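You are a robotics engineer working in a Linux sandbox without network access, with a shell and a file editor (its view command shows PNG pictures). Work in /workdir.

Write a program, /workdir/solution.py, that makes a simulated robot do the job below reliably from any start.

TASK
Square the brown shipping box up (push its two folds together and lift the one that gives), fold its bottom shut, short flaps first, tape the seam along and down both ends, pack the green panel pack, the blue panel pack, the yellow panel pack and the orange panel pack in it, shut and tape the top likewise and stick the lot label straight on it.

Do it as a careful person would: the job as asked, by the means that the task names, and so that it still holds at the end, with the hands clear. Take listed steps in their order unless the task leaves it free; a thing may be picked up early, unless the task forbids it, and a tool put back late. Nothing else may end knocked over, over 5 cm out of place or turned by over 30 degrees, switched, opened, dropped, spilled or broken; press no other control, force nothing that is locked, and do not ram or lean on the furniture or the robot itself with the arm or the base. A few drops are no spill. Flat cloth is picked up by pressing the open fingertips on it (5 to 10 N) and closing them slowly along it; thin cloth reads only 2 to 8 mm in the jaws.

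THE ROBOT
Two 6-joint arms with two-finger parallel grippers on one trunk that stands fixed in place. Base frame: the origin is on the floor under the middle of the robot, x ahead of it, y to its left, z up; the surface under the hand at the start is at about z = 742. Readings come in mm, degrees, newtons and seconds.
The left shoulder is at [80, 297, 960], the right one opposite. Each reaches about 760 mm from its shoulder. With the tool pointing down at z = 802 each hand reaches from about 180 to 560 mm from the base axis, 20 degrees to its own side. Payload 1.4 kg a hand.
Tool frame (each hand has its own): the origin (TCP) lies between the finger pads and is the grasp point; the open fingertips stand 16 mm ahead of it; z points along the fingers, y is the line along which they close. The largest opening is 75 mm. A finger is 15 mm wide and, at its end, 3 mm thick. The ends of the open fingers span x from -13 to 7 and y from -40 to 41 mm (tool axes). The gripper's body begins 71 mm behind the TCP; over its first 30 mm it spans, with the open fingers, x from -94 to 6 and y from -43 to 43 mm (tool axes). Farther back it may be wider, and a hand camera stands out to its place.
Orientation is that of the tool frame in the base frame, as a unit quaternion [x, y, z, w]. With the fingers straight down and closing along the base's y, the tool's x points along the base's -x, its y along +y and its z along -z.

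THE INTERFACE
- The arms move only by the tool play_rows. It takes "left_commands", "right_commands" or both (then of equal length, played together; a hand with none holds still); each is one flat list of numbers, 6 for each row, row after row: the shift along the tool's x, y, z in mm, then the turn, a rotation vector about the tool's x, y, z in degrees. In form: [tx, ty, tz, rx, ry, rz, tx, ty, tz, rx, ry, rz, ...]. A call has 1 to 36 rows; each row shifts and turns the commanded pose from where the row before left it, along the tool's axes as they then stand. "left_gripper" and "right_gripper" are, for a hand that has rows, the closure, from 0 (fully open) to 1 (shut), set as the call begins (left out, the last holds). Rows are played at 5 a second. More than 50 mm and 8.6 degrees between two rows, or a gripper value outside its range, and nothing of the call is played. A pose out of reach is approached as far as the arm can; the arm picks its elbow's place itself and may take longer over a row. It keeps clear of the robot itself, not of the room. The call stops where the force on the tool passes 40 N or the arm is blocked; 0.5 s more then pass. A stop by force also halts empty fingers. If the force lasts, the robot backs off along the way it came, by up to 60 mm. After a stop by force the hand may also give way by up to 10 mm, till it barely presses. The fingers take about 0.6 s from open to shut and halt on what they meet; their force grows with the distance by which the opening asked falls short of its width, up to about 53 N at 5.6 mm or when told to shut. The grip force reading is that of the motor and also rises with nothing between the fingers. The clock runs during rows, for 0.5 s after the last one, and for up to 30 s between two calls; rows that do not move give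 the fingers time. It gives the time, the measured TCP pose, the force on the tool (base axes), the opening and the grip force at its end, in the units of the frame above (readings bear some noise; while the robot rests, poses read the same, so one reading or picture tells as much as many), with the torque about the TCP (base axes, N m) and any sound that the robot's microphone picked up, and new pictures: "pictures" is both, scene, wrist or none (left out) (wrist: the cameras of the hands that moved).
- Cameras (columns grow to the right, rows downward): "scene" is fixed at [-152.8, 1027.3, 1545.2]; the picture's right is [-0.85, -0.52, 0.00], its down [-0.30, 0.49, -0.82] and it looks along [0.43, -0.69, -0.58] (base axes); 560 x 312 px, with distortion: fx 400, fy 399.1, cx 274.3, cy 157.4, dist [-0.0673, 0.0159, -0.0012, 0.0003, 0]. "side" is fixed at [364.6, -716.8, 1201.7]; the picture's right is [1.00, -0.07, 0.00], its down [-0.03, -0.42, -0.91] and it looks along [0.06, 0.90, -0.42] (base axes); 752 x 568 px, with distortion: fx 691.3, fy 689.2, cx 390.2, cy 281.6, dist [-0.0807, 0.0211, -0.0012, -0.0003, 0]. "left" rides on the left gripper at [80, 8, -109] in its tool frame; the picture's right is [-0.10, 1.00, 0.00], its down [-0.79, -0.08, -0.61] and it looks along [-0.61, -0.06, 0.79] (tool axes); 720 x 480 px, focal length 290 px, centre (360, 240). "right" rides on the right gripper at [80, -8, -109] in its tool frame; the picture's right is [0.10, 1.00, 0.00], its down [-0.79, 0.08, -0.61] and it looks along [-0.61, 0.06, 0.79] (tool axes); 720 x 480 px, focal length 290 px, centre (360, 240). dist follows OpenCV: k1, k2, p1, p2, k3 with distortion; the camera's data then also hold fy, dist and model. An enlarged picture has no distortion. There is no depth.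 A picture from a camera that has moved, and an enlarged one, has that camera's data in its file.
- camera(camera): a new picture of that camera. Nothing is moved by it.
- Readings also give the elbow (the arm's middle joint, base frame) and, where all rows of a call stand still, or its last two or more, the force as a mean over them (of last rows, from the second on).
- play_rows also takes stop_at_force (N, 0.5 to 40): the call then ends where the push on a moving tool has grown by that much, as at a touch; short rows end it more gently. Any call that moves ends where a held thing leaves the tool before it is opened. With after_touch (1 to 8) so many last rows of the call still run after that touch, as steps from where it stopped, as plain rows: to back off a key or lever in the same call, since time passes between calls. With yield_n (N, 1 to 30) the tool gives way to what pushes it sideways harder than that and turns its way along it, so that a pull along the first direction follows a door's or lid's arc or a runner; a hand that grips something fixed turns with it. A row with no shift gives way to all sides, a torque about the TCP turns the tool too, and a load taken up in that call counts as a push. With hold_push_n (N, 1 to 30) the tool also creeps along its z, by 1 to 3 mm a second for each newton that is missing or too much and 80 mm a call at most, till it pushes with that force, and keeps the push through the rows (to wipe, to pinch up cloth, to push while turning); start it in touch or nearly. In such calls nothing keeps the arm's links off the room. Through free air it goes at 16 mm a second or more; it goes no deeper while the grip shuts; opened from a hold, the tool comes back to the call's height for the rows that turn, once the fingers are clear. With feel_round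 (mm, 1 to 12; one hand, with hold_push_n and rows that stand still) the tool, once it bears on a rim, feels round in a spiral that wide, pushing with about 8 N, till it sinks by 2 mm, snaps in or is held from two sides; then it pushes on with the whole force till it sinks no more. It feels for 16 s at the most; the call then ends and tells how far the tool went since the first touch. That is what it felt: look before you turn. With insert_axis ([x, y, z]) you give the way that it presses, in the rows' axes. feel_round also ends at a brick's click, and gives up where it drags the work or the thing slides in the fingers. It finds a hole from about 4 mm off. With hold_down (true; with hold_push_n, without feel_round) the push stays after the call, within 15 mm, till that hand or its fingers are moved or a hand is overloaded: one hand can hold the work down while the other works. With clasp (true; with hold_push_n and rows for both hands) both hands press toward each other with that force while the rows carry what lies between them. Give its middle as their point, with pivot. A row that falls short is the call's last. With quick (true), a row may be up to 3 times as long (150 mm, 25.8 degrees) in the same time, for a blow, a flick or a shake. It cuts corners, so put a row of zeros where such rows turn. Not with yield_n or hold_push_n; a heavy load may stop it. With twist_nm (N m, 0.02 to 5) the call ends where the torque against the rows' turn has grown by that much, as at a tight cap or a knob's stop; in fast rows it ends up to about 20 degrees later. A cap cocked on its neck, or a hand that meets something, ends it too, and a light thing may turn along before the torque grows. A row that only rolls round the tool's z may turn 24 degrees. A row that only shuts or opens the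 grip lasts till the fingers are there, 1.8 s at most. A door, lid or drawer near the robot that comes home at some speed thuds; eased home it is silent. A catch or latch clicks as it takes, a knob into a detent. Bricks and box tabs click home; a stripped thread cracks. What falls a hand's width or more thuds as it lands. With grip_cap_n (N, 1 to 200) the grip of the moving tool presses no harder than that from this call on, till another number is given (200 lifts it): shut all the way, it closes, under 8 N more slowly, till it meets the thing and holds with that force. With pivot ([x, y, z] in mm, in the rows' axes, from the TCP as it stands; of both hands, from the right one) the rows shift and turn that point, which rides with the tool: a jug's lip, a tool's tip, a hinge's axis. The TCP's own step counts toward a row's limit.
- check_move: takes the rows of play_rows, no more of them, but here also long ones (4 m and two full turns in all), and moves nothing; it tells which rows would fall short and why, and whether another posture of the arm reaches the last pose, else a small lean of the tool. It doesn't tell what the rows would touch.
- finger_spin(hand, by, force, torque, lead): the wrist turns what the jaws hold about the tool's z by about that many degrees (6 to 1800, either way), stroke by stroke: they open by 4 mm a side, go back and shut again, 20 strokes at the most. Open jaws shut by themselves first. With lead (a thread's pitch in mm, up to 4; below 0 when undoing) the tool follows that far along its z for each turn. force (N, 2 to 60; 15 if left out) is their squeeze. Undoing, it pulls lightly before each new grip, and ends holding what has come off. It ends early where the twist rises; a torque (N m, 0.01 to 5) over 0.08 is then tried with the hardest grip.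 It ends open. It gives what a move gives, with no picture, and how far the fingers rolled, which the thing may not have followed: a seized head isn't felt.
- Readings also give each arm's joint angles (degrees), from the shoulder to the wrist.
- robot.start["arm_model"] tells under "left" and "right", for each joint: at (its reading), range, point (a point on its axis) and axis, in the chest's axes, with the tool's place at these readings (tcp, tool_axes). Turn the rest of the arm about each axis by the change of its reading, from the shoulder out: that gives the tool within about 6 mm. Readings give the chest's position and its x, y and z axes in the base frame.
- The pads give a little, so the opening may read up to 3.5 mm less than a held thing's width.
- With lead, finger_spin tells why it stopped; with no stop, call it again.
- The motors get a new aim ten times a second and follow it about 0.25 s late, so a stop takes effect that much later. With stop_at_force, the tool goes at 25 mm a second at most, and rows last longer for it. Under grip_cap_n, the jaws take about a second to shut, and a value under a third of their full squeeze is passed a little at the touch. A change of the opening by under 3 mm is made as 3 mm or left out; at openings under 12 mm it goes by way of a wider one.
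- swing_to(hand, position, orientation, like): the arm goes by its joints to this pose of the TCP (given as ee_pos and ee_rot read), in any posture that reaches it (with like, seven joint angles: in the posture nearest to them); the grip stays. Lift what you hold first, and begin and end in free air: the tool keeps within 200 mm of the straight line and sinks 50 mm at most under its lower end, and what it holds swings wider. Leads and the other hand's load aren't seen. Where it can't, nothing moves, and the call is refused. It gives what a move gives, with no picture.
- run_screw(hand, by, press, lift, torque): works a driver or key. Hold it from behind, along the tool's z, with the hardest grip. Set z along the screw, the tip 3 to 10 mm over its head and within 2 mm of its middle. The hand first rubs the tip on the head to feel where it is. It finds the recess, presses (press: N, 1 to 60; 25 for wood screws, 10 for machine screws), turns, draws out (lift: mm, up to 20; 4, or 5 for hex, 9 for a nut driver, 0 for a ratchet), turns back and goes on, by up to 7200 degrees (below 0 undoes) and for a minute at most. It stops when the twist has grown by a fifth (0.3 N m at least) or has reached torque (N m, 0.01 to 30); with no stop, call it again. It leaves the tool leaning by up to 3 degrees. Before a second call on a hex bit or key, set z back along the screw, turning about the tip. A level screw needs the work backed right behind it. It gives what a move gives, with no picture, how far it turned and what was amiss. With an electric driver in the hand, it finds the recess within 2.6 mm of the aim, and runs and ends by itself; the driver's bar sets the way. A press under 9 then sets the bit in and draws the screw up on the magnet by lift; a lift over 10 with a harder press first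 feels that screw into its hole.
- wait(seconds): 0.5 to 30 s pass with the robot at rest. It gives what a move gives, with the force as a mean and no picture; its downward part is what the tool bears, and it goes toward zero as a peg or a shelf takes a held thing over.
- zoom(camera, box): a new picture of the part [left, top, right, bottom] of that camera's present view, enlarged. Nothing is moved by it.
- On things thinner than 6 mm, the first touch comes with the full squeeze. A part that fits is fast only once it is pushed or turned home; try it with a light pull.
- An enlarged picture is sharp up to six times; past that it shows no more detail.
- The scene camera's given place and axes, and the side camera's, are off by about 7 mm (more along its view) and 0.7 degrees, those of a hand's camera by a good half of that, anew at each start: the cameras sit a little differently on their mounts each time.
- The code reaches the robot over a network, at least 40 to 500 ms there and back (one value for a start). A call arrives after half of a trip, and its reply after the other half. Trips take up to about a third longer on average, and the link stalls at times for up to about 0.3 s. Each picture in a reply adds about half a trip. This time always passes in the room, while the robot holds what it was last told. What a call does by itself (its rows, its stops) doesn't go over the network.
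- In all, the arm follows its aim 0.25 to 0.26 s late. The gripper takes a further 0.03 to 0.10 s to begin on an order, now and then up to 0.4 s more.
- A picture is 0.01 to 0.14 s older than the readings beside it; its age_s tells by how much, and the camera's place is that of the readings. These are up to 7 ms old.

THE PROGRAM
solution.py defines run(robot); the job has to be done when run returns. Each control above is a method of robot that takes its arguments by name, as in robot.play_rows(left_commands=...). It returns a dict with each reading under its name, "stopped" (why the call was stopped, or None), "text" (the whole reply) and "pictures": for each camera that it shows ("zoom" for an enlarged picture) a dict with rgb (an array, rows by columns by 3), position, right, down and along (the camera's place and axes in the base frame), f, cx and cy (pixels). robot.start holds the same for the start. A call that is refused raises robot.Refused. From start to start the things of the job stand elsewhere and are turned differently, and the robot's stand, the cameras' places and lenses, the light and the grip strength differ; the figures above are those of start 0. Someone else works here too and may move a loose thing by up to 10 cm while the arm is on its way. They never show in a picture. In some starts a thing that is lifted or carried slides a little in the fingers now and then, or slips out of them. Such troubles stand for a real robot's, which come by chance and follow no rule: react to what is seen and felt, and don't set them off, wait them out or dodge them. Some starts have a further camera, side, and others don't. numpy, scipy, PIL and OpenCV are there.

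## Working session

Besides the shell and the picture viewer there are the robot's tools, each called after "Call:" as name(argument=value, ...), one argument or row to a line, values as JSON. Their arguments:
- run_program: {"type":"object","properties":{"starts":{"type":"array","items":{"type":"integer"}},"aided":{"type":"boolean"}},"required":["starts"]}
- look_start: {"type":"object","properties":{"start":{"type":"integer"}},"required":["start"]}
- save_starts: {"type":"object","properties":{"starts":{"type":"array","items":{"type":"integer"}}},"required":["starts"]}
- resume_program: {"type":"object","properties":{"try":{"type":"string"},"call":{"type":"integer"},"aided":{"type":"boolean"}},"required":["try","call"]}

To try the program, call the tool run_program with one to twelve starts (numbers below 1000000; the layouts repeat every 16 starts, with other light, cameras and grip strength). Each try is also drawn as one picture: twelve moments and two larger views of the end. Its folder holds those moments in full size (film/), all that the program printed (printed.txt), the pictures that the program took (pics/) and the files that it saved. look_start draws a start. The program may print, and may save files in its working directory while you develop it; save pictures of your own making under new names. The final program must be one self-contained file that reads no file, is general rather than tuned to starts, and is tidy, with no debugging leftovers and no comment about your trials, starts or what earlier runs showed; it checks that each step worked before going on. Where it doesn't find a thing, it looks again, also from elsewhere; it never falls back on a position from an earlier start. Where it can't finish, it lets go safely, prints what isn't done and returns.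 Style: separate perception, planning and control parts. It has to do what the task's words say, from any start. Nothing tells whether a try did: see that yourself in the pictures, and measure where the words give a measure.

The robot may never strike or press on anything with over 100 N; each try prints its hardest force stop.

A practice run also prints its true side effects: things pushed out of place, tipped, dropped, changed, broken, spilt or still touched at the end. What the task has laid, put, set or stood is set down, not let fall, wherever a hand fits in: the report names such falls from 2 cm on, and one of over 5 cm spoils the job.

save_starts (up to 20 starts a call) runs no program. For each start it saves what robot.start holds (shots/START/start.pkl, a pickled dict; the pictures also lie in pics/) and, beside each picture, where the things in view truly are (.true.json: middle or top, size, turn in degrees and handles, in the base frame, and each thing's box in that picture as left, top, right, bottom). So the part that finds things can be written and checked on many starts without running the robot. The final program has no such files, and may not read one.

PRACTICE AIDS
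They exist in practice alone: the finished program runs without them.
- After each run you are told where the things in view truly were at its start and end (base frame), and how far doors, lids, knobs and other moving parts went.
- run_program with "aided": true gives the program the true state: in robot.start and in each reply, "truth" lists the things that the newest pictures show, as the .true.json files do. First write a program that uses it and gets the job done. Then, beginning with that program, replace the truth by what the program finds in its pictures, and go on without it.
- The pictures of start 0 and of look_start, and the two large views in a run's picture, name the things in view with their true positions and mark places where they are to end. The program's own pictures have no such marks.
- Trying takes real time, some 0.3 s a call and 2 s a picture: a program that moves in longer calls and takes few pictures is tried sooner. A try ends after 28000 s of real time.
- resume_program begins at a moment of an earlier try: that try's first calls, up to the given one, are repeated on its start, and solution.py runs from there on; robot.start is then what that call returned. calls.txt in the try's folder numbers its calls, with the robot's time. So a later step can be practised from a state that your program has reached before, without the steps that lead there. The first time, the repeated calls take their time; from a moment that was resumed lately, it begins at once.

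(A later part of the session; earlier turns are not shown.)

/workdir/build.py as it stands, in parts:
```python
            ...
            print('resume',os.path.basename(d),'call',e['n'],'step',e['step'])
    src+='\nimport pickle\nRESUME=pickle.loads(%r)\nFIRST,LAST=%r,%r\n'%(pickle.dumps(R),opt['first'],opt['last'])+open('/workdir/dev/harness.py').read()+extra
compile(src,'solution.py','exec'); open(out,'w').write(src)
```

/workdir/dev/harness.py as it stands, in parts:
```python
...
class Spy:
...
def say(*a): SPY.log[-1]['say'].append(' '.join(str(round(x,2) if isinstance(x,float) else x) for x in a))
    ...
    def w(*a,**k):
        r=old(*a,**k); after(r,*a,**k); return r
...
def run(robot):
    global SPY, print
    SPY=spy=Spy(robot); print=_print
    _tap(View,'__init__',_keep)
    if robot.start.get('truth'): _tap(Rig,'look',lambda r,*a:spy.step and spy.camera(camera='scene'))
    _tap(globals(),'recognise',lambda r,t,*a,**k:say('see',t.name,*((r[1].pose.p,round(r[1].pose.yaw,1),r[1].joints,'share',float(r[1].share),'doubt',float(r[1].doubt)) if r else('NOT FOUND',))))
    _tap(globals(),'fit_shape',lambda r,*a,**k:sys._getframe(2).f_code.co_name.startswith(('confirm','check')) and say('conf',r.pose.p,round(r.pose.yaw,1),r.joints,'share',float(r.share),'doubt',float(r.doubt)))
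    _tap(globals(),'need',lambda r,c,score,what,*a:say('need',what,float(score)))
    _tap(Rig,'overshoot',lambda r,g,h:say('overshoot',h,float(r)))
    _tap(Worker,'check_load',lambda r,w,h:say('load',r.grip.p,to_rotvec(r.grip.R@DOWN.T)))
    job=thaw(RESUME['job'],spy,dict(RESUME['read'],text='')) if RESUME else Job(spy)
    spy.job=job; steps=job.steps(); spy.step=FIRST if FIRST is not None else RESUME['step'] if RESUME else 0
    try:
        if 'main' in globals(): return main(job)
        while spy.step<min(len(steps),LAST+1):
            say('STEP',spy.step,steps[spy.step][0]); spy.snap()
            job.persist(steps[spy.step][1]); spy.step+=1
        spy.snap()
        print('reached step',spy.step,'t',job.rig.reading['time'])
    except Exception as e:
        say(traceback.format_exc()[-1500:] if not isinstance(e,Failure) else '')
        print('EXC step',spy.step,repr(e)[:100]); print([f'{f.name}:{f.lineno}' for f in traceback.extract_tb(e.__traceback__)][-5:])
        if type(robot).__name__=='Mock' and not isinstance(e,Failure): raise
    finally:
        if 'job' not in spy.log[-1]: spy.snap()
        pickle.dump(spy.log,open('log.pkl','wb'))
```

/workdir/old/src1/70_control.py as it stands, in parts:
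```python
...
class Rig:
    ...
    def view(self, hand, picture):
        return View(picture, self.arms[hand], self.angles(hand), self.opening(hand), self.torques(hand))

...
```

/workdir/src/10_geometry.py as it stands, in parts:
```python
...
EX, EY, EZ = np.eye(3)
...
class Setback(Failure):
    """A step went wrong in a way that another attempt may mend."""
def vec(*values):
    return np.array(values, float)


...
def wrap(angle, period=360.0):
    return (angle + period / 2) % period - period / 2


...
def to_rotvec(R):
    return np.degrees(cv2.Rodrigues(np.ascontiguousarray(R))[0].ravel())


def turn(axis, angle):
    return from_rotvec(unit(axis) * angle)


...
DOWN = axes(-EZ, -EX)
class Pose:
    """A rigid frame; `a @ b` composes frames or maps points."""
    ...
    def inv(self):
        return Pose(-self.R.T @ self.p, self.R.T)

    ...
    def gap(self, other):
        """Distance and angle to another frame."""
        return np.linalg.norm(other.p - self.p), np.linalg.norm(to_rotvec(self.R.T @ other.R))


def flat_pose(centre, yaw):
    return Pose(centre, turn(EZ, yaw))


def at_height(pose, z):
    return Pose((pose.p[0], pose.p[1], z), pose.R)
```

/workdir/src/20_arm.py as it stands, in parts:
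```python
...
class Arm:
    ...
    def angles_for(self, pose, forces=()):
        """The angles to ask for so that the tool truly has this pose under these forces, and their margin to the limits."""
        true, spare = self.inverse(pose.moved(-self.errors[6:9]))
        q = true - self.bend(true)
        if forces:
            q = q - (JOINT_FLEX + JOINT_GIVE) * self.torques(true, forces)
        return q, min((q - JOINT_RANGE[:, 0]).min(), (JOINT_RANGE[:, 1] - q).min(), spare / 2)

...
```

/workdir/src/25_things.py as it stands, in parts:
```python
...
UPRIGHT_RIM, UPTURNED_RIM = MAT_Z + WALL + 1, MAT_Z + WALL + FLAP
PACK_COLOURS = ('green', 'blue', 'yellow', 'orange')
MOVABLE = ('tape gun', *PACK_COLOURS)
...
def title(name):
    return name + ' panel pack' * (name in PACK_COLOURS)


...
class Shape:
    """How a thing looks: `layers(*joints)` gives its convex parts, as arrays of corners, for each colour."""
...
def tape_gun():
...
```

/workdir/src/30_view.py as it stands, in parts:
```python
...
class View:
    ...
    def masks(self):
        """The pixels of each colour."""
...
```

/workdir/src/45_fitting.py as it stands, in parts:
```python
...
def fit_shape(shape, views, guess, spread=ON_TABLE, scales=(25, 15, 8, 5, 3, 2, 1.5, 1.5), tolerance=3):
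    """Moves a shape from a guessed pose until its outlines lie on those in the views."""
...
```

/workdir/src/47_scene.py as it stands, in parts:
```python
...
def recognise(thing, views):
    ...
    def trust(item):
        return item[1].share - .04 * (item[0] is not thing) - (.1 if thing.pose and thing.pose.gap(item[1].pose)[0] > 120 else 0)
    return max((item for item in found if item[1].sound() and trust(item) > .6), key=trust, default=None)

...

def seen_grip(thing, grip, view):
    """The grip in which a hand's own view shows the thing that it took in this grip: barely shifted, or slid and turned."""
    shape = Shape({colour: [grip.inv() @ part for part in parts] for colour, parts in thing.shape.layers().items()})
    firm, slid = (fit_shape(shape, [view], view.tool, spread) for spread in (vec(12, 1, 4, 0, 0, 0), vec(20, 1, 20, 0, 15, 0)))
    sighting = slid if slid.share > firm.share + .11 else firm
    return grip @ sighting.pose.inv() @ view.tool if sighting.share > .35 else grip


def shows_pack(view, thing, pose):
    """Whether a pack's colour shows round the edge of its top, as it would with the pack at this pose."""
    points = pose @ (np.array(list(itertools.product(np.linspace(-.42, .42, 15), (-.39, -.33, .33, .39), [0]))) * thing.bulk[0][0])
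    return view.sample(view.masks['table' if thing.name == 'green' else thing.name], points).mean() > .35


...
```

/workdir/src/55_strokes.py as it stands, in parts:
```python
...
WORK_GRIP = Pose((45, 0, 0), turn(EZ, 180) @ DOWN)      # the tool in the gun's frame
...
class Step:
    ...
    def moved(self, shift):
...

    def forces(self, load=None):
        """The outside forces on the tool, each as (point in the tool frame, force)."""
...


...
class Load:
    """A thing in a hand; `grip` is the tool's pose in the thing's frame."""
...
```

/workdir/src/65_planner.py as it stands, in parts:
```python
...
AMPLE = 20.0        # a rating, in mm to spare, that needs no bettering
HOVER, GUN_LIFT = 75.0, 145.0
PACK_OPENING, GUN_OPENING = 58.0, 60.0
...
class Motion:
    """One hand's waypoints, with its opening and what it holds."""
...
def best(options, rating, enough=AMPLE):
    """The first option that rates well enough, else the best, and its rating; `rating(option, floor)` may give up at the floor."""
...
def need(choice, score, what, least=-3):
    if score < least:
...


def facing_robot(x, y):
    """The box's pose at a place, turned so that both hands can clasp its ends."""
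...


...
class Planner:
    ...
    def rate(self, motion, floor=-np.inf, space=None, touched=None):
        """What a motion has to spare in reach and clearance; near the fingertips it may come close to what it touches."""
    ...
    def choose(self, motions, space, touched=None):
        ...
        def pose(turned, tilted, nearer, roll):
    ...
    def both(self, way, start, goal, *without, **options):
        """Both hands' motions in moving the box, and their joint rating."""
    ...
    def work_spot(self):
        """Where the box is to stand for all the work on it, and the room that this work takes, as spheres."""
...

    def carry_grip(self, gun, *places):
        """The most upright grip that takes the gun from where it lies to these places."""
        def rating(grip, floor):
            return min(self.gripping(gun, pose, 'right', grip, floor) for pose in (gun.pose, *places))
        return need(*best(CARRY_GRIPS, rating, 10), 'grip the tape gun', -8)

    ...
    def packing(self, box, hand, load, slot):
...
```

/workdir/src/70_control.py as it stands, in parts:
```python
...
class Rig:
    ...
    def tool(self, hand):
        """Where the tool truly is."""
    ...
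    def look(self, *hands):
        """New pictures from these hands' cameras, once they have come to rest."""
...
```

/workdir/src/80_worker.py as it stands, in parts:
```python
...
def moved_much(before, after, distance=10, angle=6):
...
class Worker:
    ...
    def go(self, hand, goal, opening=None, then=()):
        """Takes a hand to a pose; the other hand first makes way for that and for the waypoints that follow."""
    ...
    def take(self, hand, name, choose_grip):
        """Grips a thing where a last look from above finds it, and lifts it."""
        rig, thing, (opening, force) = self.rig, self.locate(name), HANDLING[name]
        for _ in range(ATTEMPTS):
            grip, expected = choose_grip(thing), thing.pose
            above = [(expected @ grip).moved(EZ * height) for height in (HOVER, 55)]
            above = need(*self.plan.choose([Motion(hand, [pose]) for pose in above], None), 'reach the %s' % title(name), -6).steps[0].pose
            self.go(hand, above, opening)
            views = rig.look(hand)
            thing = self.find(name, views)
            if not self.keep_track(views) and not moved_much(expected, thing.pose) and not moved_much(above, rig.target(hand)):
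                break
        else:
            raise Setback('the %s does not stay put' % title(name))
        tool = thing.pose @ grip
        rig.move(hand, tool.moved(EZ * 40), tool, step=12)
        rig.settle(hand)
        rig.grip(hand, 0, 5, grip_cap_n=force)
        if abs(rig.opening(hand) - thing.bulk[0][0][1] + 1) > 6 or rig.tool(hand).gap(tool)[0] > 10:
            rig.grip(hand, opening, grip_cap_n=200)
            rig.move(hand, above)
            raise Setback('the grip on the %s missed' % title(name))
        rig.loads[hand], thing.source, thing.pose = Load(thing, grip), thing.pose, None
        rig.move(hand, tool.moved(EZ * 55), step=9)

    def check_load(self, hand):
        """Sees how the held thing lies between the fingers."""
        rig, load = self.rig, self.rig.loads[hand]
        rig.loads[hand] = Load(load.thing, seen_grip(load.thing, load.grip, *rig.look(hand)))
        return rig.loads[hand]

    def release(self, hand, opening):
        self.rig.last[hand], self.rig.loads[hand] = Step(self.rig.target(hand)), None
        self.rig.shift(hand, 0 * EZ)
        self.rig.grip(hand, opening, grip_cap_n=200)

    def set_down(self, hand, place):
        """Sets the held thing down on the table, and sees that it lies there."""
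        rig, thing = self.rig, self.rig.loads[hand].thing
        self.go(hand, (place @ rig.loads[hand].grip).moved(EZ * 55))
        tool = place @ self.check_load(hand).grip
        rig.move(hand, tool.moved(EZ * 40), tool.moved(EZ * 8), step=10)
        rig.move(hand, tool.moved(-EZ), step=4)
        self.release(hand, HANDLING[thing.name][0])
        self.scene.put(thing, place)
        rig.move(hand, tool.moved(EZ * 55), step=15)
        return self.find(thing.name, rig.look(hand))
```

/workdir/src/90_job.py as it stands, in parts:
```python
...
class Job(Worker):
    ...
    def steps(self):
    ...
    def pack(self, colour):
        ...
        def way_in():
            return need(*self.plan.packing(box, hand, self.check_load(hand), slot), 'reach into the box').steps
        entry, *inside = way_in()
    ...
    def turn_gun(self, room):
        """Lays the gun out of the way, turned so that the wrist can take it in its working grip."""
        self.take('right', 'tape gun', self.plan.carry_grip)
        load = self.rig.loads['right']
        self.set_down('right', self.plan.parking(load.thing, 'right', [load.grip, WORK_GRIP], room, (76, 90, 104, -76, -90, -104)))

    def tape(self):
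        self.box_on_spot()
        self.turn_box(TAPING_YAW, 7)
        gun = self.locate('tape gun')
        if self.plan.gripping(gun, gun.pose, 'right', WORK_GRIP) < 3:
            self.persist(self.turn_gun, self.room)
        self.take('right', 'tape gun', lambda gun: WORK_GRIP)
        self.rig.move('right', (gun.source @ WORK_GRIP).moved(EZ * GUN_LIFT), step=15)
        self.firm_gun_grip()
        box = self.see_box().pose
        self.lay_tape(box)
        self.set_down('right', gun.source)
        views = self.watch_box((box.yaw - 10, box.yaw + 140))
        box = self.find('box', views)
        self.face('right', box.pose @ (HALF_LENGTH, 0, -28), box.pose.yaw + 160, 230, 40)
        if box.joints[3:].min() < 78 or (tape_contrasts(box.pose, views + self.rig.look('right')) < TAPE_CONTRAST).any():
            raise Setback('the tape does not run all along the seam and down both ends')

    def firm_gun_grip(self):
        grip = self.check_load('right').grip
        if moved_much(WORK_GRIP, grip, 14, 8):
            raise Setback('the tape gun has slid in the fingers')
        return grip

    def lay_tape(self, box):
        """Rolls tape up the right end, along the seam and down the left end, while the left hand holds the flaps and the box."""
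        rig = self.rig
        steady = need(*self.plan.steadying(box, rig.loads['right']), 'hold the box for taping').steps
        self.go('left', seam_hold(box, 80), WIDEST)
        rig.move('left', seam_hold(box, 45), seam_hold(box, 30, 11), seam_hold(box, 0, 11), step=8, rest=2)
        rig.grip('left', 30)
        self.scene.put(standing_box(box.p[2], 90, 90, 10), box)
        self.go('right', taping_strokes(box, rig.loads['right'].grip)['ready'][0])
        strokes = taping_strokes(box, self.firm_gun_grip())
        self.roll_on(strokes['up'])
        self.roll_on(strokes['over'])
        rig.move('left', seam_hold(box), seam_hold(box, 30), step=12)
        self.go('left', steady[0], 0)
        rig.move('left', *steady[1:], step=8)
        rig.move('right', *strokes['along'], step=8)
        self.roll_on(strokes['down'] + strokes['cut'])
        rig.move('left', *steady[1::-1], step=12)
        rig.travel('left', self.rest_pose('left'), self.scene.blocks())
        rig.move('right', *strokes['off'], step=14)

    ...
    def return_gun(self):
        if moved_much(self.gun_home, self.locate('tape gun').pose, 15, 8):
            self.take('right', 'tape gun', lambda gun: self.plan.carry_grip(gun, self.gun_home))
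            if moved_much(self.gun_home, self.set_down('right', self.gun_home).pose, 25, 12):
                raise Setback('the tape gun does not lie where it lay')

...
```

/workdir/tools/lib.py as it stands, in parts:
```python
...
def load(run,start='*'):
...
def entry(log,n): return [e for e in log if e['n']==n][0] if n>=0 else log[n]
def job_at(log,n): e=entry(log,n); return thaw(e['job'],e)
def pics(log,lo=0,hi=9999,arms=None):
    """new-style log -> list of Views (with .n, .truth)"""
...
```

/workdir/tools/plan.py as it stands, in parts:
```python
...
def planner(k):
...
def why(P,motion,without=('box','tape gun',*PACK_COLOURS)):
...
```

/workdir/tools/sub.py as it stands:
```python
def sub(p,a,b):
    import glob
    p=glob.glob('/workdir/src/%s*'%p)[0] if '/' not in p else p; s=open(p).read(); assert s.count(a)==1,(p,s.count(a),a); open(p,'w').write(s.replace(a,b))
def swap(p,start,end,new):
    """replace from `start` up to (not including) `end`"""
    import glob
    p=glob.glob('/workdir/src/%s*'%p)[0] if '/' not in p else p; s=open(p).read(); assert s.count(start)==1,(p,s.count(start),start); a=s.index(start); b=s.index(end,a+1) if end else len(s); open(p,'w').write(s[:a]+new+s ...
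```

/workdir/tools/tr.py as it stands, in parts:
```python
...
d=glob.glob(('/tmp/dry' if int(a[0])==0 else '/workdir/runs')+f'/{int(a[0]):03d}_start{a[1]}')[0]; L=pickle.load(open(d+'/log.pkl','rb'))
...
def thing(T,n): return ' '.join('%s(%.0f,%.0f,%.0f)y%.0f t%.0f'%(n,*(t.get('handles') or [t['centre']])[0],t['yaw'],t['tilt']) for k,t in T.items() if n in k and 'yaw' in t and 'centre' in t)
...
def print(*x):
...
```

View /workdir/view/m.png

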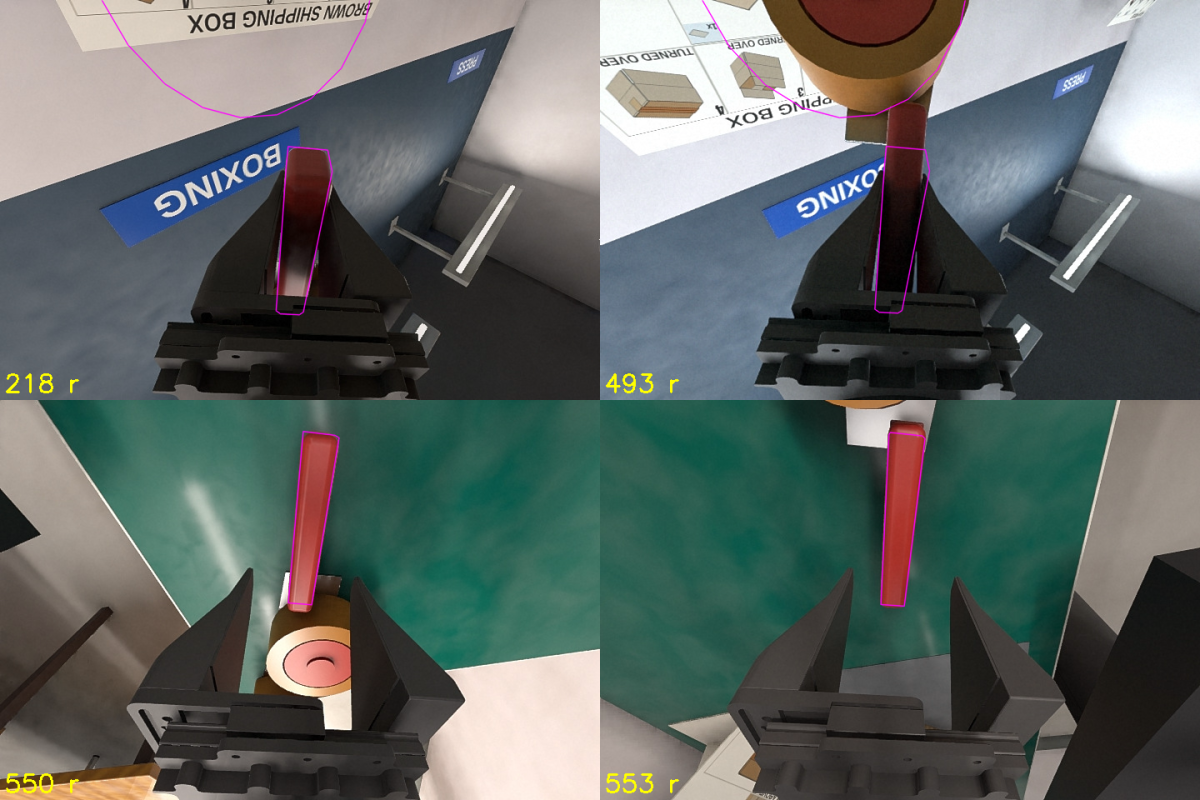

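```bash
cd /workdir && cat src/30_view.py | sed -n 1,88p; sed -n 75,128p src/45_fitting.py; cat > /tmp/d.py <<'E'
exec(open('/workdir/tools/lib.py').read())
L=load(75,93); v=pics(L,550,550)[0]
for p in [(370,305),(400,325),(360,325),(375,130),(335,320)]: print(v.rgb[p[1],p[0]],[round(float(t[p[1],p[0]]),2) for t in v.tints],[k for k,m in v.masks.items() if m[p[1],p[0]]])
E
python3 /tmp/d.py
```

```text
# ======================================================================================
# Perception: pictures
# ======================================================================================


class View:
    """A hand camera's picture, placed where that camera truly was; `screens` are spheres that may hide the scene."""

    def __init__(self, picture, arm, q, opening, torques, screens):
        self.rgb, self.arm, self.q, self.opening, self.torques = picture['rgb'], arm, q, opening, torques
        self.f, self.centre = picture['f'], vec(picture['cx'], picture['cy']) - .5
        self.read = Pose(picture['position'], axes(picture['along'], picture['right']))
        self.screens, self.outlines = screens, {}
        self.place()

    def place(self):
        """Applies the arm's present calibration."""
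        self.tool = self.arm.correction(self.q, self.torques) @ self.read @ CAMERA_MOUNT[self.arm.hand].inv()
        self.pose = self.tool @ self.arm.mount()

    def project(self, points):
        """Pixels and depths of points."""
        d = (np.asarray(points, float) - self.pose.p) @ self.pose.R
        return self.centre + self.f * d[..., :2] / np.maximum(d[..., 2:], 1), d[..., 2]

    def rays(self, pixels):
        xy = (np.asarray(pixels, float) - self.centre) / self.f
        d = np.concatenate([xy, np.ones_like(xy[..., :1])], -1) @ self.pose.R.T
        return d / np.linalg.norm(d, axis=-1, keepdims=True)

    def sample(self, image, points):
        """An image's values at the places where these points show; 0 outside the picture."""
        pixels, depths = self.project(points)
        return map_coordinates(image, np.moveaxis(pixels, -1, 0)[::-1], np.float32, order=1) * (depths > 20)

    @cached_property
    def clear(self):
        """Mask of the pixels that the robot itself does not cover."""
        mask = np.ones(self.rgb.shape[:2], np.uint8)
        finger = np.array([(11, -2, 19), (11, 7, 19), (-14, -2, 19), (-14, 7, 19),
                           (-94, -2, -66), (9, -2, -66), (9, 26, -66), (-94, 26, -66)]) + EY * self.opening / 2
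        for part in (finger, finger * (1, -1, 1), cuboid((106, 104, 65), (-43, 0, -92.5))):
            pixels = self.project(self.tool @ part)[0]
            cv2.fillConvexPoly(mask, cv2.convexHull(np.clip(pixels, -9000, 9000).astype(np.int32)), 0)
        offsets = self.screens[:, :3] - self.pose.p
        tangents = np.sqrt(np.maximum((offsets ** 2).sum(1) - (self.screens[:, 3] + 8) ** 2, 0))
        pixels = np.dstack(np.meshgrid(np.arange(3, mask.shape[1], 6), np.arange(3, mask.shape[0], 6)))
        return mask * cv2.resize((self.rays(pixels) @ offsets.T < tangents).all(2).astype(np.uint8), mask.shape[::-1])

    @cached_property
    def tints(self):
        """Logarithms of red over green, of green over blue, and of green over the gripper's grey."""
        light = np.log(cv2.GaussianBlur(self.rgb, (3, 3), .6) / self.arm.grey + .07).astype(np.float32)
        return light[..., 0] - light[..., 1], light[..., 1] - light[..., 2], light[..., 1]

    @cached_property
    def masks(self):
        """The pixels of each colour."""
        a, b, light = self.tints
        table = (a < -.22) & (b > -.02) & (b < .4)
        neutral = (np.abs(a) < .14) & (np.abs(b) < .15)
        masks = {'table': table, 'grey': neutral & (light < 1.05), 'white': neutral & (light >= 1.05),
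                 'green': table & (light > np.median(light[table]) + .17) if table.any() else table,
                 'card': (a > .07) & (a < .34) & (b > .17) & (b < .56), 'red': (a > .55) & (b < .4),
                 'orange': (a > .28) & (a < .85) & (b >= .5), 'yellow': (a > -.2) & (a <= .28) & (b >= .56),
                 'blue': (a < -.3) & (b < -.17), 'dark': (light < -.9) | neutral & (light < 0)}
        masks = {name: mask.astype(np.uint8) for name, mask in masks.items()}
        masks['card'] = cv2.morphologyEx(masks['card'], cv2.MORPH_CLOSE, np.ones((3, 3)))
        labels = cv2.morphologyEx(masks['white'], cv2.MORPH_CLOSE, np.ones((3, 3)))
        cv2.drawContours(masks['white'], cv2.findContours(labels, cv2.RETR_EXTERNAL, cv2.CHAIN_APPROX_NONE)[0], -1, 1, -1)
        return {name: cv2.medianBlur(mask, 3) for name, mask in masks.items()}

    def known(self, colour):
        """Mask of the pixels that tell whether a thing of this colour is there, and not behind another."""
        hiding = ('red', 'orange', 'yellow', 'blue') if colour == 'card' else ('card',) if colour in PACK_COLOURS else ()
        hidden = sum((self.masks[name] for name in hiding), np.zeros_like(self.clear))
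        return self.clear * (cv2.dilate(cv2.erode(hidden, np.ones((3, 3))), np.ones((7, 7))) == 0)

    def outline(self, colour):
        """Each pixel's distance outside this colour's outline, and the mask of the pixels that count."""
        if colour not in self.outlines:
            mask, known = self.masks[colour], self.known(colour)
            outside, inside = (np.minimum(cv2.distanceTransform(1 - side * known, cv2.DIST_L2, 5), 500) for side in (mask, 1 - mask))
            distance = cv2.GaussianBlur(outside - inside + mask - np.float32(.5), (3, 3), .8)
            self.outlines[colour] = distance, cv2.erode(known, np.ones((7, 7)), borderValue=0)
        return self.outlines[colour]



    @classmethod
    def points(cls, z):
        cells = np.moveaxis(np.indices(cls.CELLS), 0, -1)
        return np.dstack([cls.ORIGIN + cls.CELL * cells, np.full(cls.CELLS, z)])

    @classmethod
    def votes(cls, views, colour, z):
        """For each cell at this height, from -1 to 1, how far the views agree that it has this colour."""
        points = cls.points(z)
        total, count = 0, .3
        for view in views:
            known = view.known(colour)
            total += view.sample(known * (2 * view.masks[colour].astype(np.float32) - 1), points)
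            count += view.sample(known, points)
        return total / count


def likely_poses(shape, views, z, yaws, count=3):
    """The places on the table where a shape's top view matches the colours best."""
    layers = shape.layers(*shape.joints)
    reach = int(max(np.linalg.norm(np.vstack(parts)[:, :2], axis=1).max() for parts in layers.values()) / Chart.CELL) + 5
    scores = np.zeros((len(yaws),) + Chart.CELLS, np.float32)
    for colour, parts in layers.items():
        low, high = np.percentile(parts[0][:, 2], (0, 100)) + z
        votes = np.min([Chart.votes(views, colour, height) for height in ((low, high) if high - low > 90 else (high,))], axis=0)
        for score, yaw in zip(scores, yaws):
            inside = np.zeros((2 * reach + 1,) * 2, np.float32)
            for part in parts:
                cells = (flat_pose((0, 0, 0), yaw) @ part)[:, 1::-1] / Chart.CELL + reach
                cv2.fillConvexPoly(inside, cv2.convexHull(np.round(cells).astype(np.int32)), 1)
            rim = cv2.dilate(inside, np.ones((7, 7))) - inside
            score += cv2.filter2D(votes, -1, inside / inside.sum() - rim / rim.sum(), borderType=cv2.BORDER_CONSTANT)
    poses = []
    for _ in range(count):
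        k, i, j = np.unravel_index(scores.argmax(), scores.shape)
        poses.append(flat_pose((*(Chart.ORIGIN + Chart.CELL * vec(i, j)), z), yaws[k]))
        scores[:, max(i - 6, 0):i + 7, max(j - 6, 0):j + 7] = -9
    return poses


def best_sighting(sightings):
    return max(sightings, key=lambda s: s.share * min(1, 3 / s.doubt) * s.length ** .2)


def search_shape(shape, views, z, yaws, guesses=()):
    """Finds a shape anywhere on the table."""
    poses = [at_height(guess, z) for guess in guesses] + likely_poses(shape, views, z, yaws)
    sighting = best_sighting([fit_shape(shape, views, pose) for pose in poses])
    return best_sighting([sighting, fit_shape(shape, views, sighting.pose)])


[234 146 139] [0.39, 0.01, 1.21] []
[222 117 106] [0.57, 0.04, 0.97] ['red']
[255 176 165] [0.31, 0.01, 1.37] []
[162  64  58] [0.85, 0.04, 0.37] ['red']
[255 243 219] [-0.02, 0.04, 1.68] ['white']
```

```bash
cd /workdir && cat > /tmp/e.py <<'E'
exec(open('tools/sub.py').read())
sub('30',"'red': (a > .55) & (b < .4),","'red': (a > .27) & (b < np.minimum(a - .18, .4)),")
swap('47',"def seen_grip(","def shows_pack(",'''def seen_grip(thing, grip, view):
    """The grip in which a hand's own view shows what it took in this grip, barely shifted or slid and turned; None if unseen."""
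    shape = Shape({colour: [grip.inv() @ part for part in parts] for colour, parts in thing.shape.layers().items()})
    sighting = fit_shape(shape, [view], view.tool, vec(12, 1, 4, 0, 0, 0))
    slid = max((fit_shape(shape, [view], view.tool @ Pose((x, 0, z), turn(EY, droop)), vec(20, 1, 20, 0, 15, 0))
                for x, z, droop in ((0, 0, 0), (20, 10, -10), (-20, 10, 10))), key=lambda fit: fit.share * fit.length)
    if slid.share > max(sighting.share + .11, .65):
        sighting = slid
    return grip @ sighting.pose.inv() @ view.tool if sighting.share > .35 else None


''')
sub('47',"""        return item[1].share - .04 * (item[0] is not thing) - (.1 if thing.pose and thing.pose.gap(item[1].pose)[0] > 120 else 0)
""","""        form, sighting = item
        before = thing.pose or sighting.pose
        turned = abs(wrap(sighting.pose.yaw - before.yaw, form.yaws.stop - form.yaws.start))
        return sighting.share - .04 * (form is not thing) - .1 * (before.gap(sighting.pose)[0] > 120) - .41 * (turned > 100)
""")
E
python3 /tmp/e.py; grep -n "def wrap" -A3 src/10*; cat > /tmp/d.py <<'E'
exec(open('/workdir/tools/lib.py').read())
for r,s in [(75,92),(75,93),(75,81),(75,86),(75,89),(73,94),(72,78)]:
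    L=load(r,s); o=[]; p=[]
    for k,e in enumerate(L):
        if e['views'] and ('check_load' in e['where']):
            v=pics(L,e['n'],e['n'])[0]; ld=job_at(L,e['n']-1).rig.loads[v.arm.hand]
            if not ld: continue
            gun=ld.thing.name=='tape gun'
            grip=WORK_GRIP if gun and ld.grip.R[0,0]>0 else ld.grip
            g=seen_grip(ld.thing,grip,v); d=g and g.inv()@grip
            if not g or moved_much(g,grip,7,3): o.append('%d%s:%s'%(e['n'],ld.thing.name[0],g and '%.0f,%.0f,r%.0f'%(d.p[0],d.p[2],to_rotvec(d.R)[1])))
        elif e['views'] and e['where'][-2] in('take','set_down'):
            j=job_at(L,e['n']+1)
            if any('see tape gun' in x for x in entry(L,e['n']+1)['say']):
                v=pics(L,e['n'],e['n'])[0]; T=[t for n,t in entry(L,e['n']+1)['truth'].items() if 'gun' in n][0]
                f=fit_shape(tape_gun().shape,[v],flat_pose((*T['handles'][0][:2],769),T['yaw'])); p.append('%.2f'%f.share)
    print(s,*o,'|',*p)
E
python3 /tmp/d.py
```

```text
48:def wrap(angle, period=360.0):
49-    return (angle + period / 2) % period - period / 2
50-
51-
92 483t:15,28,r-6 493t:14,30,r-11 498t:20,25,r-7 548t:8,0,r0 573t:-0,1,r6 | 0.95 0.94 0.94 0.97 0.97 0.97 0.95 0.97 0.97 0.94 0.96
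93 208t:None 218t:None 223t:None | 0.90 0.90 0.89 0.95 0.97 0.97 0.97 0.97 0.95 0.93 0.89 0.93 0.89 0.93 0.89 0.93 0.89 0.93 0.89 0.93 0.89 0.93 0.89 0.93 0.90 0.93 0.89 0.93 0.92 0.93 0.89 0.93 0.89 0.93 0.89 0.93 0.89 0.93 0.92 0.93 0.89 0.93 0.89 0.93
81 | 0.98 0.96 0.97 0.97 0.97 0.97 0.92 0.94
86 | 0.95 0.94 0.95 0.96 0.97 0.96 0.97 0.95 0.98 0.95 0.94
89 335t:10,0,r0 395g:None | 0.96 0.96 0.96 0.97 0.96 0.96 0.97 0.94 0.94
94 205t:-3,33,r-2 225t:-10,24,r-12 576t:8,-2,r0 648t:7,14,r-15 | 0.89 0.86 0.97 0.91 0.94 0.98 0.96 0.97 0.95 0.95 0.97 0.96 0.97
78 274g:-26,10,r21 | 0.94 0.90 0.98 0.98 0.95 0.98 0.89 0.94
```

```bash
cd /workdir && cat > /tmp/d.py <<'E'
exec(open('/workdir/tools/lib.py').read())
for r,s,n in [(75,92,483),(75,92,493),(75,92,498),(75,92,573),(73,94,205),(73,94,225),(73,94,648),(72,78,274)]:
    L=load(r,s); v=pics(L,n,n)[0]; ld=job_at(L,n-1).rig.loads[v.arm.hand]; thing=ld.thing; grip=WORK_GRIP if thing.name=='tape gun' and ld.grip.R[0,0]>0 else ld.grip
    shape = Shape({colour: [grip.inv() @ part for part in parts] for colour, parts in thing.shape.layers().items()}); o=[]
    for x,z,droop in ((0, 0, 0), (20, 10, -10), (-20, 10, 10),(0,20,-15)):
        g=fit_shape(shape, [v], v.tool @ Pose((x, 0, z), turn(EY, droop)), vec(20, 1, 20, 0, 15, 0)); d=v.tool.inv()@g.pose; o.append('%.0f,%.0f,r%.0f s%.2f l%.0f |'%(d.p[0],d.p[2],to_rotvec(d.R)[1],g.share,g.length))
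    T=[t for k,t in entry(L,n+1)['truth'].items() if thing.name in k][0]
    print(s,n,*o,T['tilt'],v.tool.inv()@np.array(T.get('handles',[T['centre']])[0]))
E
python3 /tmp/d.py; python3 tools/tr.py 075 92 476 484 -a -t gun | cut -c1-150; python3 tools/tr.py 075 92 162 182 -a -t gun | cut -c1-150
```

```text
92 483 -4,-0,r-1 s0.09 l12 | 15,28,r-6 s0.85 l126 | -24,14,r2 s0.16 l32 | 9,28,r-25 s0.82 l125 | 39 [-25.    0.6  -1.6]
92 493 -2,3,r-1 s0.20 l33 | 14,30,r-11 s0.90 l132 | -18,17,r11 s0.11 l19 | 11,31,r-24 s0.93 l136 | 126 [-26.3  -1.5  -2.5]
92 498 -3,-2,r1 s0.18 l25 | 20,25,r-7 s1.00 l133 | -24,14,r7 s0.11 l19 | 17,23,r-19 s0.84 l110 | 14 [-23.8   1.1   6.5]
92 573 -0,1,r6 s1.00 l117 | 9,-2,r-0 s0.74 l100 | -21,9,r14 s0.73 l66 | -1,16,r-9 s0.69 l103 | 1 [13.3 -3.3 -1.9]
94 205 -5,22,r-11 s0.95 l159 | -3,33,r-2 s0.91 l172 | -18,14,r3 s0.20 l39 | -7,21,r-14 s1.00 l163 | 102 [-51.3   4.5  22.7]
94 225 -10,24,r-12 s0.78 l135 | 17,8,r-10 s0.16 l21 | -20,15,r6 s0.20 l39 | -15,36,r-16 s1.00 l190 | 13 [-63.7   2.4  11.5]
94 648 8,12,r-14 s1.00 l140 | 7,14,r-15 s1.00 l162 | -16,18,r4 s0.21 l39 | 7,15,r-15 s1.00 l161 | 20 [-42.1   1.8  -5.2]
78 274 4,-2,r3 s0.72 l123 | 1,5,r1 s0.70 l136 | -26,10,r21 s0.88 l116 | -13,21,r-6 s0.73 l155 | 7 [ 5.9  3.  17.5]
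476 983s tape>take    gun(403,-522,769)y43 t0
       see tape gun [ 400.  -522.5  769.1] 42.8 [] share 1.0 doubt 1.26
477 986s tape>take R   
478 987s tape>take>settle R   
479 988s tape>take>settle R   
480 990s tape>take>grip R   
481 992s tape>take R   gun(401,-524,820)y43 t0
482 994s tape R   gun(419,-507,917)y45 t44
483 995s firm_gun_grip>check_load>look R   gun(417,-508,914)y42 t39
484 995s tape>firm_gun_grip>check_load    
       load [45.  0.  0.] [  0.  -0. 180.] | need look at the work 20.0
162 377s take>go>travel R   gun(412,-457,769)y3 t0
163 378s turn_gun>take>look R   
164 378s tape>turn_gun>take    
       see tape gun [ 410.1 -455.8  769.8] 3.1 [] share 0.95 doubt 0.99
165 381s tape>turn_gun>take R   
166 382s turn_gun>take>settle R   
167 384s turn_gun>take>grip R   gun(412,-456,769)y3 t0
168 387s tape>turn_gun>take R   gun(399,-462,769)y1 t0 stopped:stopped in row 8 (right hand): the held thing left the tool; the comma
       PRINT Trying again: a move was stopped in row 8 (right hand): the held thing left the tool.
169 389s tape>recover LR   
170 392s find>look_around>travel L   
171 392s find>look_around>look L   
172 392s locate>find>look_around    
173 394s look_around>travel>resync    
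174 396s find>look_around>travel R   
175 397s find>look_around>look R   
176 397s locate>find>look_around    
177 399s find>look_around>travel L   
178 400s find>look_around>look L   
179 400s locate>find>look_around    
180 402s find>look_around>travel R   
181 403s find>look_around>look R   
182 403s locate>find>look_around    
```

```bash
cd /workdir && cat > /tmp/e.py <<'E'
exec(open('tools/sub.py').read())
swap('47',"def seen_grip(","def shows_pack(",'''def seen_grip(thing, grip, view):
    """The grip in which a hand's own view shows what it took in this grip; None if that has done more than shift a little."""
    shape = Shape({colour: [grip.inv() @ part for part in parts] for colour, parts in thing.shape.layers().items()})
    sighting = fit_shape(shape, [view], view.tool, vec(12, 1, 4, 0, 0, 0))
    return grip @ sighting.pose.inv() @ view.tool if sighting.share > (.35 if thing.name in PACK_COLOURS else .7) else None


''')
swap('80',"    def check_load(","    def release(",'''    def check_load(self, hand):
        """Notes how the held thing lies between the fingers; tells whether it is seen to sit properly."""
        rig, load = self.rig, self.rig.loads[hand]
        grip = seen_grip(load.thing, load.grip, *rig.look(hand))
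        rig.loads[hand] = Load(load.thing, grip or load.grip)
        return bool(grip)

''')
sub('80',"""        self.go(hand, (place @ rig.loads[hand].grip).moved(EZ * 55))
        tool = place @ self.check_load(hand).grip
""","""        self.go(hand, self.plan.hover(hand, place @ rig.loads[hand].grip, (55,) if thing.name in PACK_COLOURS else (110, 80, 55)))
        self.check_load(hand)
        tool = place @ rig.loads[hand].grip
""")
sub('80',"""            above = [(expected @ grip).moved(EZ * height) for height in (HOVER, 55)]
            above = need(*self.plan.choose([Motion(hand, [pose]) for pose in above], None), 'reach the %s' % title(name), -6).steps[0].pose
""","""            above = self.plan.hover(hand, expected @ grip, (75, 55))
""")
sub('65',"HOVER, GUN_LIFT = 75.0, 145.0","GUN_LIFT = 145.0")
sub('65',"    def carry_grip(",'''    def hover(self, hand, tool, heights):
        """A pose straight above this one, at the first of these heights that is well in reach."""
        return best((tool.moved(EZ * height) for height in heights), lambda pose, _: self.rate(Motion(hand, [pose])))[0]

    def carry_grip(''')
swap('90',"    def firm_gun_grip(","    def lay_tape(","""    def check_gun(self):
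        if not self.check_load('right'):
            raise Setback('the tape gun has slid in the fingers')
        return self.rig.loads['right']

""")
sub('90',"        self.firm_gun_grip()\n","        self.check_gun()\n")
sub('90',"self.firm_gun_grip())","self.check_gun().grip)")
sub('90',"""        load = self.rig.loads['right']
        self.set_down('right', self.plan.parking""","""        load = self.check_gun()
        self.set_down('right', self.plan.parking""")
sub('90',"""self.plan.carry_grip(gun, self.gun_home))
""","""self.plan.carry_grip(gun, self.gun_home))
            self.check_gun()
""")
sub('90',"""            return need(*self.plan.packing(box, hand, self.check_load(hand), slot)""","""            self.check_load(hand)
            return need(*self.plan.packing(box, hand, rig.loads[hand], slot)""")
sub('dev/harness.py',"lambda r,w,h:say('load',r.grip.p,to_rotvec(r.grip.R@DOWN.T))","lambda r,w,h:say('load',r,w.rig.loads[h].grip.p)")
E
python3 /tmp/e.py; cat > /tmp/d.py <<'E'
exec(open('/workdir/tools/plan.py').read())
import collections
RUNS=[(72,71),(72,75),(72,78),(73,80),(73,69),(73,94),(73,72),(73,67),(73,79)]+[(75,s) for s in (81,82,86,89,92,93)]
o=[]
for r,s in RUNS:
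    L=load(r,s); d=[]
    for k,e in enumerate(L):
        if e['views'] and 'check_load' in e['where']:
            v=pics(L,e['n'],e['n'])[0]; ld=job_at(L,e['n']-1).rig.loads[v.arm.hand]
            if ld and ld.thing.name=='tape gun' and ld.grip.R[0,0]<0:
                shape = Shape({c: [ld.grip.inv() @ p for p in parts] for c, parts in ld.thing.shape.layers().items()})
                o.append('%.2f/t%d'%(fit_shape(shape,[v],v.tool,vec(12,1,4,0,0,0)).share,L[k+1]['truth']['red tape gun']['tilt']))
        if e['where'][-2:]==['turn_box','perform']:
            j=job_at(L,e['n']-1); a=j.scene['box'].pose; n=next(x['n'] for x in L[k:] if any(y.startswith('see box') for y in x['say'])); b=job_at(L,n).scene['box'].pose
            d.append('s%d %s>%s y%.0f'%(e['step'],(a.p-j.spot.p)[:2].round(),(b.p-j.spot.p)[:2].round(),b.yaw))
    print(s,j.spot.p[:2],*d)
print(*o)
L=load(75,82); j=job_at(L,310); m,sc=j.plan.both(j.plan.flip,j.scene['box'].pose,j.spot,*MOVABLE); print(sc,[why(j.plan,x) for x in m])
E
python3 /tmp/d.py
```

```text
71 [380.  20.] s4 [-2.  2.]>[ 11. -10.] y-44 s5 [ 21. -10.]>[ 24. -12.] y-89 s11 [ 1. -2.]>[ 4. -0.] y-45
75 [410. -20.] s4 [-3.  1.]>[-8.  6.] y-45 s5 [ 5. -5.]>[-2. -8.] y-93 s11 [-5.  1.]>[-3.  4.] y-48
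78 [425. -20.] s4 [-8. -4.]>[-6.  3.] y-45 s5 [ 1. -3.]>[-7. -7.] y-92 s11 [-5.  0.]>[-6.  8.] y-50
80 [410.  20.] s4 [-8.  1.]>[-4.  6.] y-45 s5 [-3.  6.]>[-3.  4.] y-85 s11 [-2.  0.]>[-1.  2.] y-49
69 [410. -20.] s4 [-6. -0.]>[-5.  6.] y-45 s5 [ 9. -5.]>[ 5. -5.] y-92 s11 [-4.  6.]>[-1.  7.] y-50
94 [410. -20.] s4 [-4. -5.]>[-6.  0.] y-46 s5 [ 12. -42.]>[ 10. -48.] y-100 s11 [-2. -2.]>[-6.  1.] y-49 s11 [-55.  57.]>[-44.  60.] y-47
72 [395. -20.] s4 [ 0. -2.]>[-3.  1.] y-46 s5 [ 5. -5.]>[ 7. -7.] y-92 s11 [0. 2.]>[0. 2.] y-48
67 [395. -55.] s4 [-8.  0.]>[-7.  7.] y-46 s4 [  2. -13.]>[  0. -10.] y-49 s5 [ 31. -19.]>[ 39. -22.] y-99
79 [410. -20.] s4 [-4.  3.]>[-4.  5.] y-45 s5 [11. -5.]>[11. -6.] y-92 s11 [-4.  6.]>[-3.  4.] y-49 s11 [-58.  59.]>[-46.  68.] y-47
81 [410. -20.] s4 [-8.  1.]>[-8.  7.] y-46 s5 [-7.  7.]>[-8.  5.] y-91 s11 [-5.  3.]>[-1.  3.] y-49
82 [380. -40.] s4 [-5. -0.]>[-4.  5.] y-45 s5 [1. 5.]>[-16.   4.] y-92
86 [395. -40.] s4 [-8. -0.]>[-4.  5.] y-45 s5 [-2.  6.]>[-7.  6.] y-97 s11 [-1. -0.]>[1. 1.] y-49
89 [410.   0.] s4 [-2.  2.]>[-4.  6.] y-45 s5 [-2.  6.]>[-8.  4.] y-85 s11 [-7.  2.]>[0. 4.] y-49
92 [395. -20.] s4 [-2.  1.]>[-6.  7.] y-46 s5 [0. 8.]>[-16.   7.] y-90 s11 [2. 0.]>[3. 0.] y-50
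93 [395. -20.] s4 [-4. -5.]>[-5. -0.] y-46 s5 [-9.  4.]>[-0. -0.] y-92 s11 [-3.  1.]>[-0.  2.] y-49
0.89/t1 0.88/t1 0.87/t1 0.87/t0 1.00/t1 1.00/t1 1.00/t1 1.00/t1 1.00/t1 1.00/t0 0.89/t11 0.89/t1 0.90/t1 1.00/t1 1.00/t0 0.87/t1 0.99/t2 0.88/t1 1.00/t1 1.00/t0 0.88/t1 0.88/t1 0.89/t1
-12.850503341362952 [(np.float64(13.133062701613078), 'label/cam@1'), (np.float64(-12.850503341362952), 'reach')]
```

```bash
cd /workdir && cat > /tmp/d.py <<'E'
exec(open('/workdir/tools/plan.py').read())
L=load(75,82); j=job_at(L,310); m,sc=j.plan.both(j.plan.flip,j.scene['box'].pose,j.spot,*MOVABLE)
for st in m[1].steps[:6]: print(*j.rig.arms['right'].angles_for(st.pose,st.forces()))
print('shove',j.plan.both(j.plan.shove,j.scene['box'].pose,j.spot,*MOVABLE)[1])
for k in range(16):
    P=planner(k); spot,_=P.work_spot(); o=[]
    for dx,dy in ((0,0),(-18,0),(-35,0),(-60,60),(0,-70),(50,0)):
        b=at_height(facing_robot(spot.p[0]+dx,spot.p[1]+dy),UPTURNED_RIM); o.append('%3.0f/%3.0f'%(P.both(P.flip,b,spot,*MOVABLE)[1],P.both(P.shove,b,spot,*MOVABLE)[1]))
    print(k,spot.p[:2],*o)
E
python3 /tmp/d.py
```

```text
[  -8.7   22.3  156.4  -28.4   11.4 -122.3] -4.283501113787651
[  -4.5   31.3  159.8  -56.4   13.9 -106.5] 6.15210336332288
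[  -2.7   32.4  160.4  -60.9   12.7 -103.5] 5.6260471432890995
[  -1.2   32.4  160.4  -60.8    8.7 -103.6] 5.592155468792754
[  -1.2   23.2  161.1  -52.3    8.7 -103.6] 4.942264642515255
[ -1.1   6.2 154.9 -23.9   9.1 -84.8] 7.103939615952918
shove 20.0
0 [410.  20.]  20/ 20  20/ 20  20/ 20 -21/ 20  12/ 20  20/ 20
1 [410. -20.]  20/ 20  20/ 20  12/ 20 -13/ 20  -9/ 20  20/ 20
2 [380. -40.]   9/ 20  -2/ 20 -14/ 20 -20/ 20 -61/ 20  17/ 20
3 [395. -55.]   6/ 18  -1/ 17 -12/ 16 -15/  8 -50/ 18   8/ 18
4 [395. -40.]   8/ 20   3/ 20  -9/ 20 -13/ 20 -58/ 20   8/ 20
5 [410. -20.]  17/ 20  16/ 20   4/ 20  -9/ 20 -23/ 20  20/ 20
6 [395. -40.]  14/ 20   1/ 20 -10/ 20 -13/ 20 -56/ 20  14/ 20
7 [380.  20.]   4/ 20   3/ 20  -9/ 20 -123/ 13   1/ 20   1/ 12
8 [380. -40.]   9/ 20  -3/ 20 -14/ 20 -20/ 20 -38/ 20  19/ 20
9 [410.   0.]  20/ 20  20/ 20  14/ 20 -13/ 20   7/ 20  20/ 20
10 [425. -20.]  20/ 20  20/ 20  20/ 20 -16/ 20  18/ 20  20/ 20
11 [395. -40.]  20/ 20  15/ 20   4/ 20  -9/ 20 -26/ 20  20/ 20
12 [395. -20.]  20/ 20  17/ 20   6/ 20 -16/ 20 -25/ 20  20/ 20
13 [395. -20.]  15/ 20  18/ 20  13/ 20 -15/ 20 -11/ 20  20/ 20
14 [395. -40.]  20/ 20  20/ 20  12/ 20 -21/ 20  -3/ 20  12/ 20
15 [395. -40.]  20/ 20  14/ 20   2/ 20 -15/ 20 -17/ 20  20/ 20
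```

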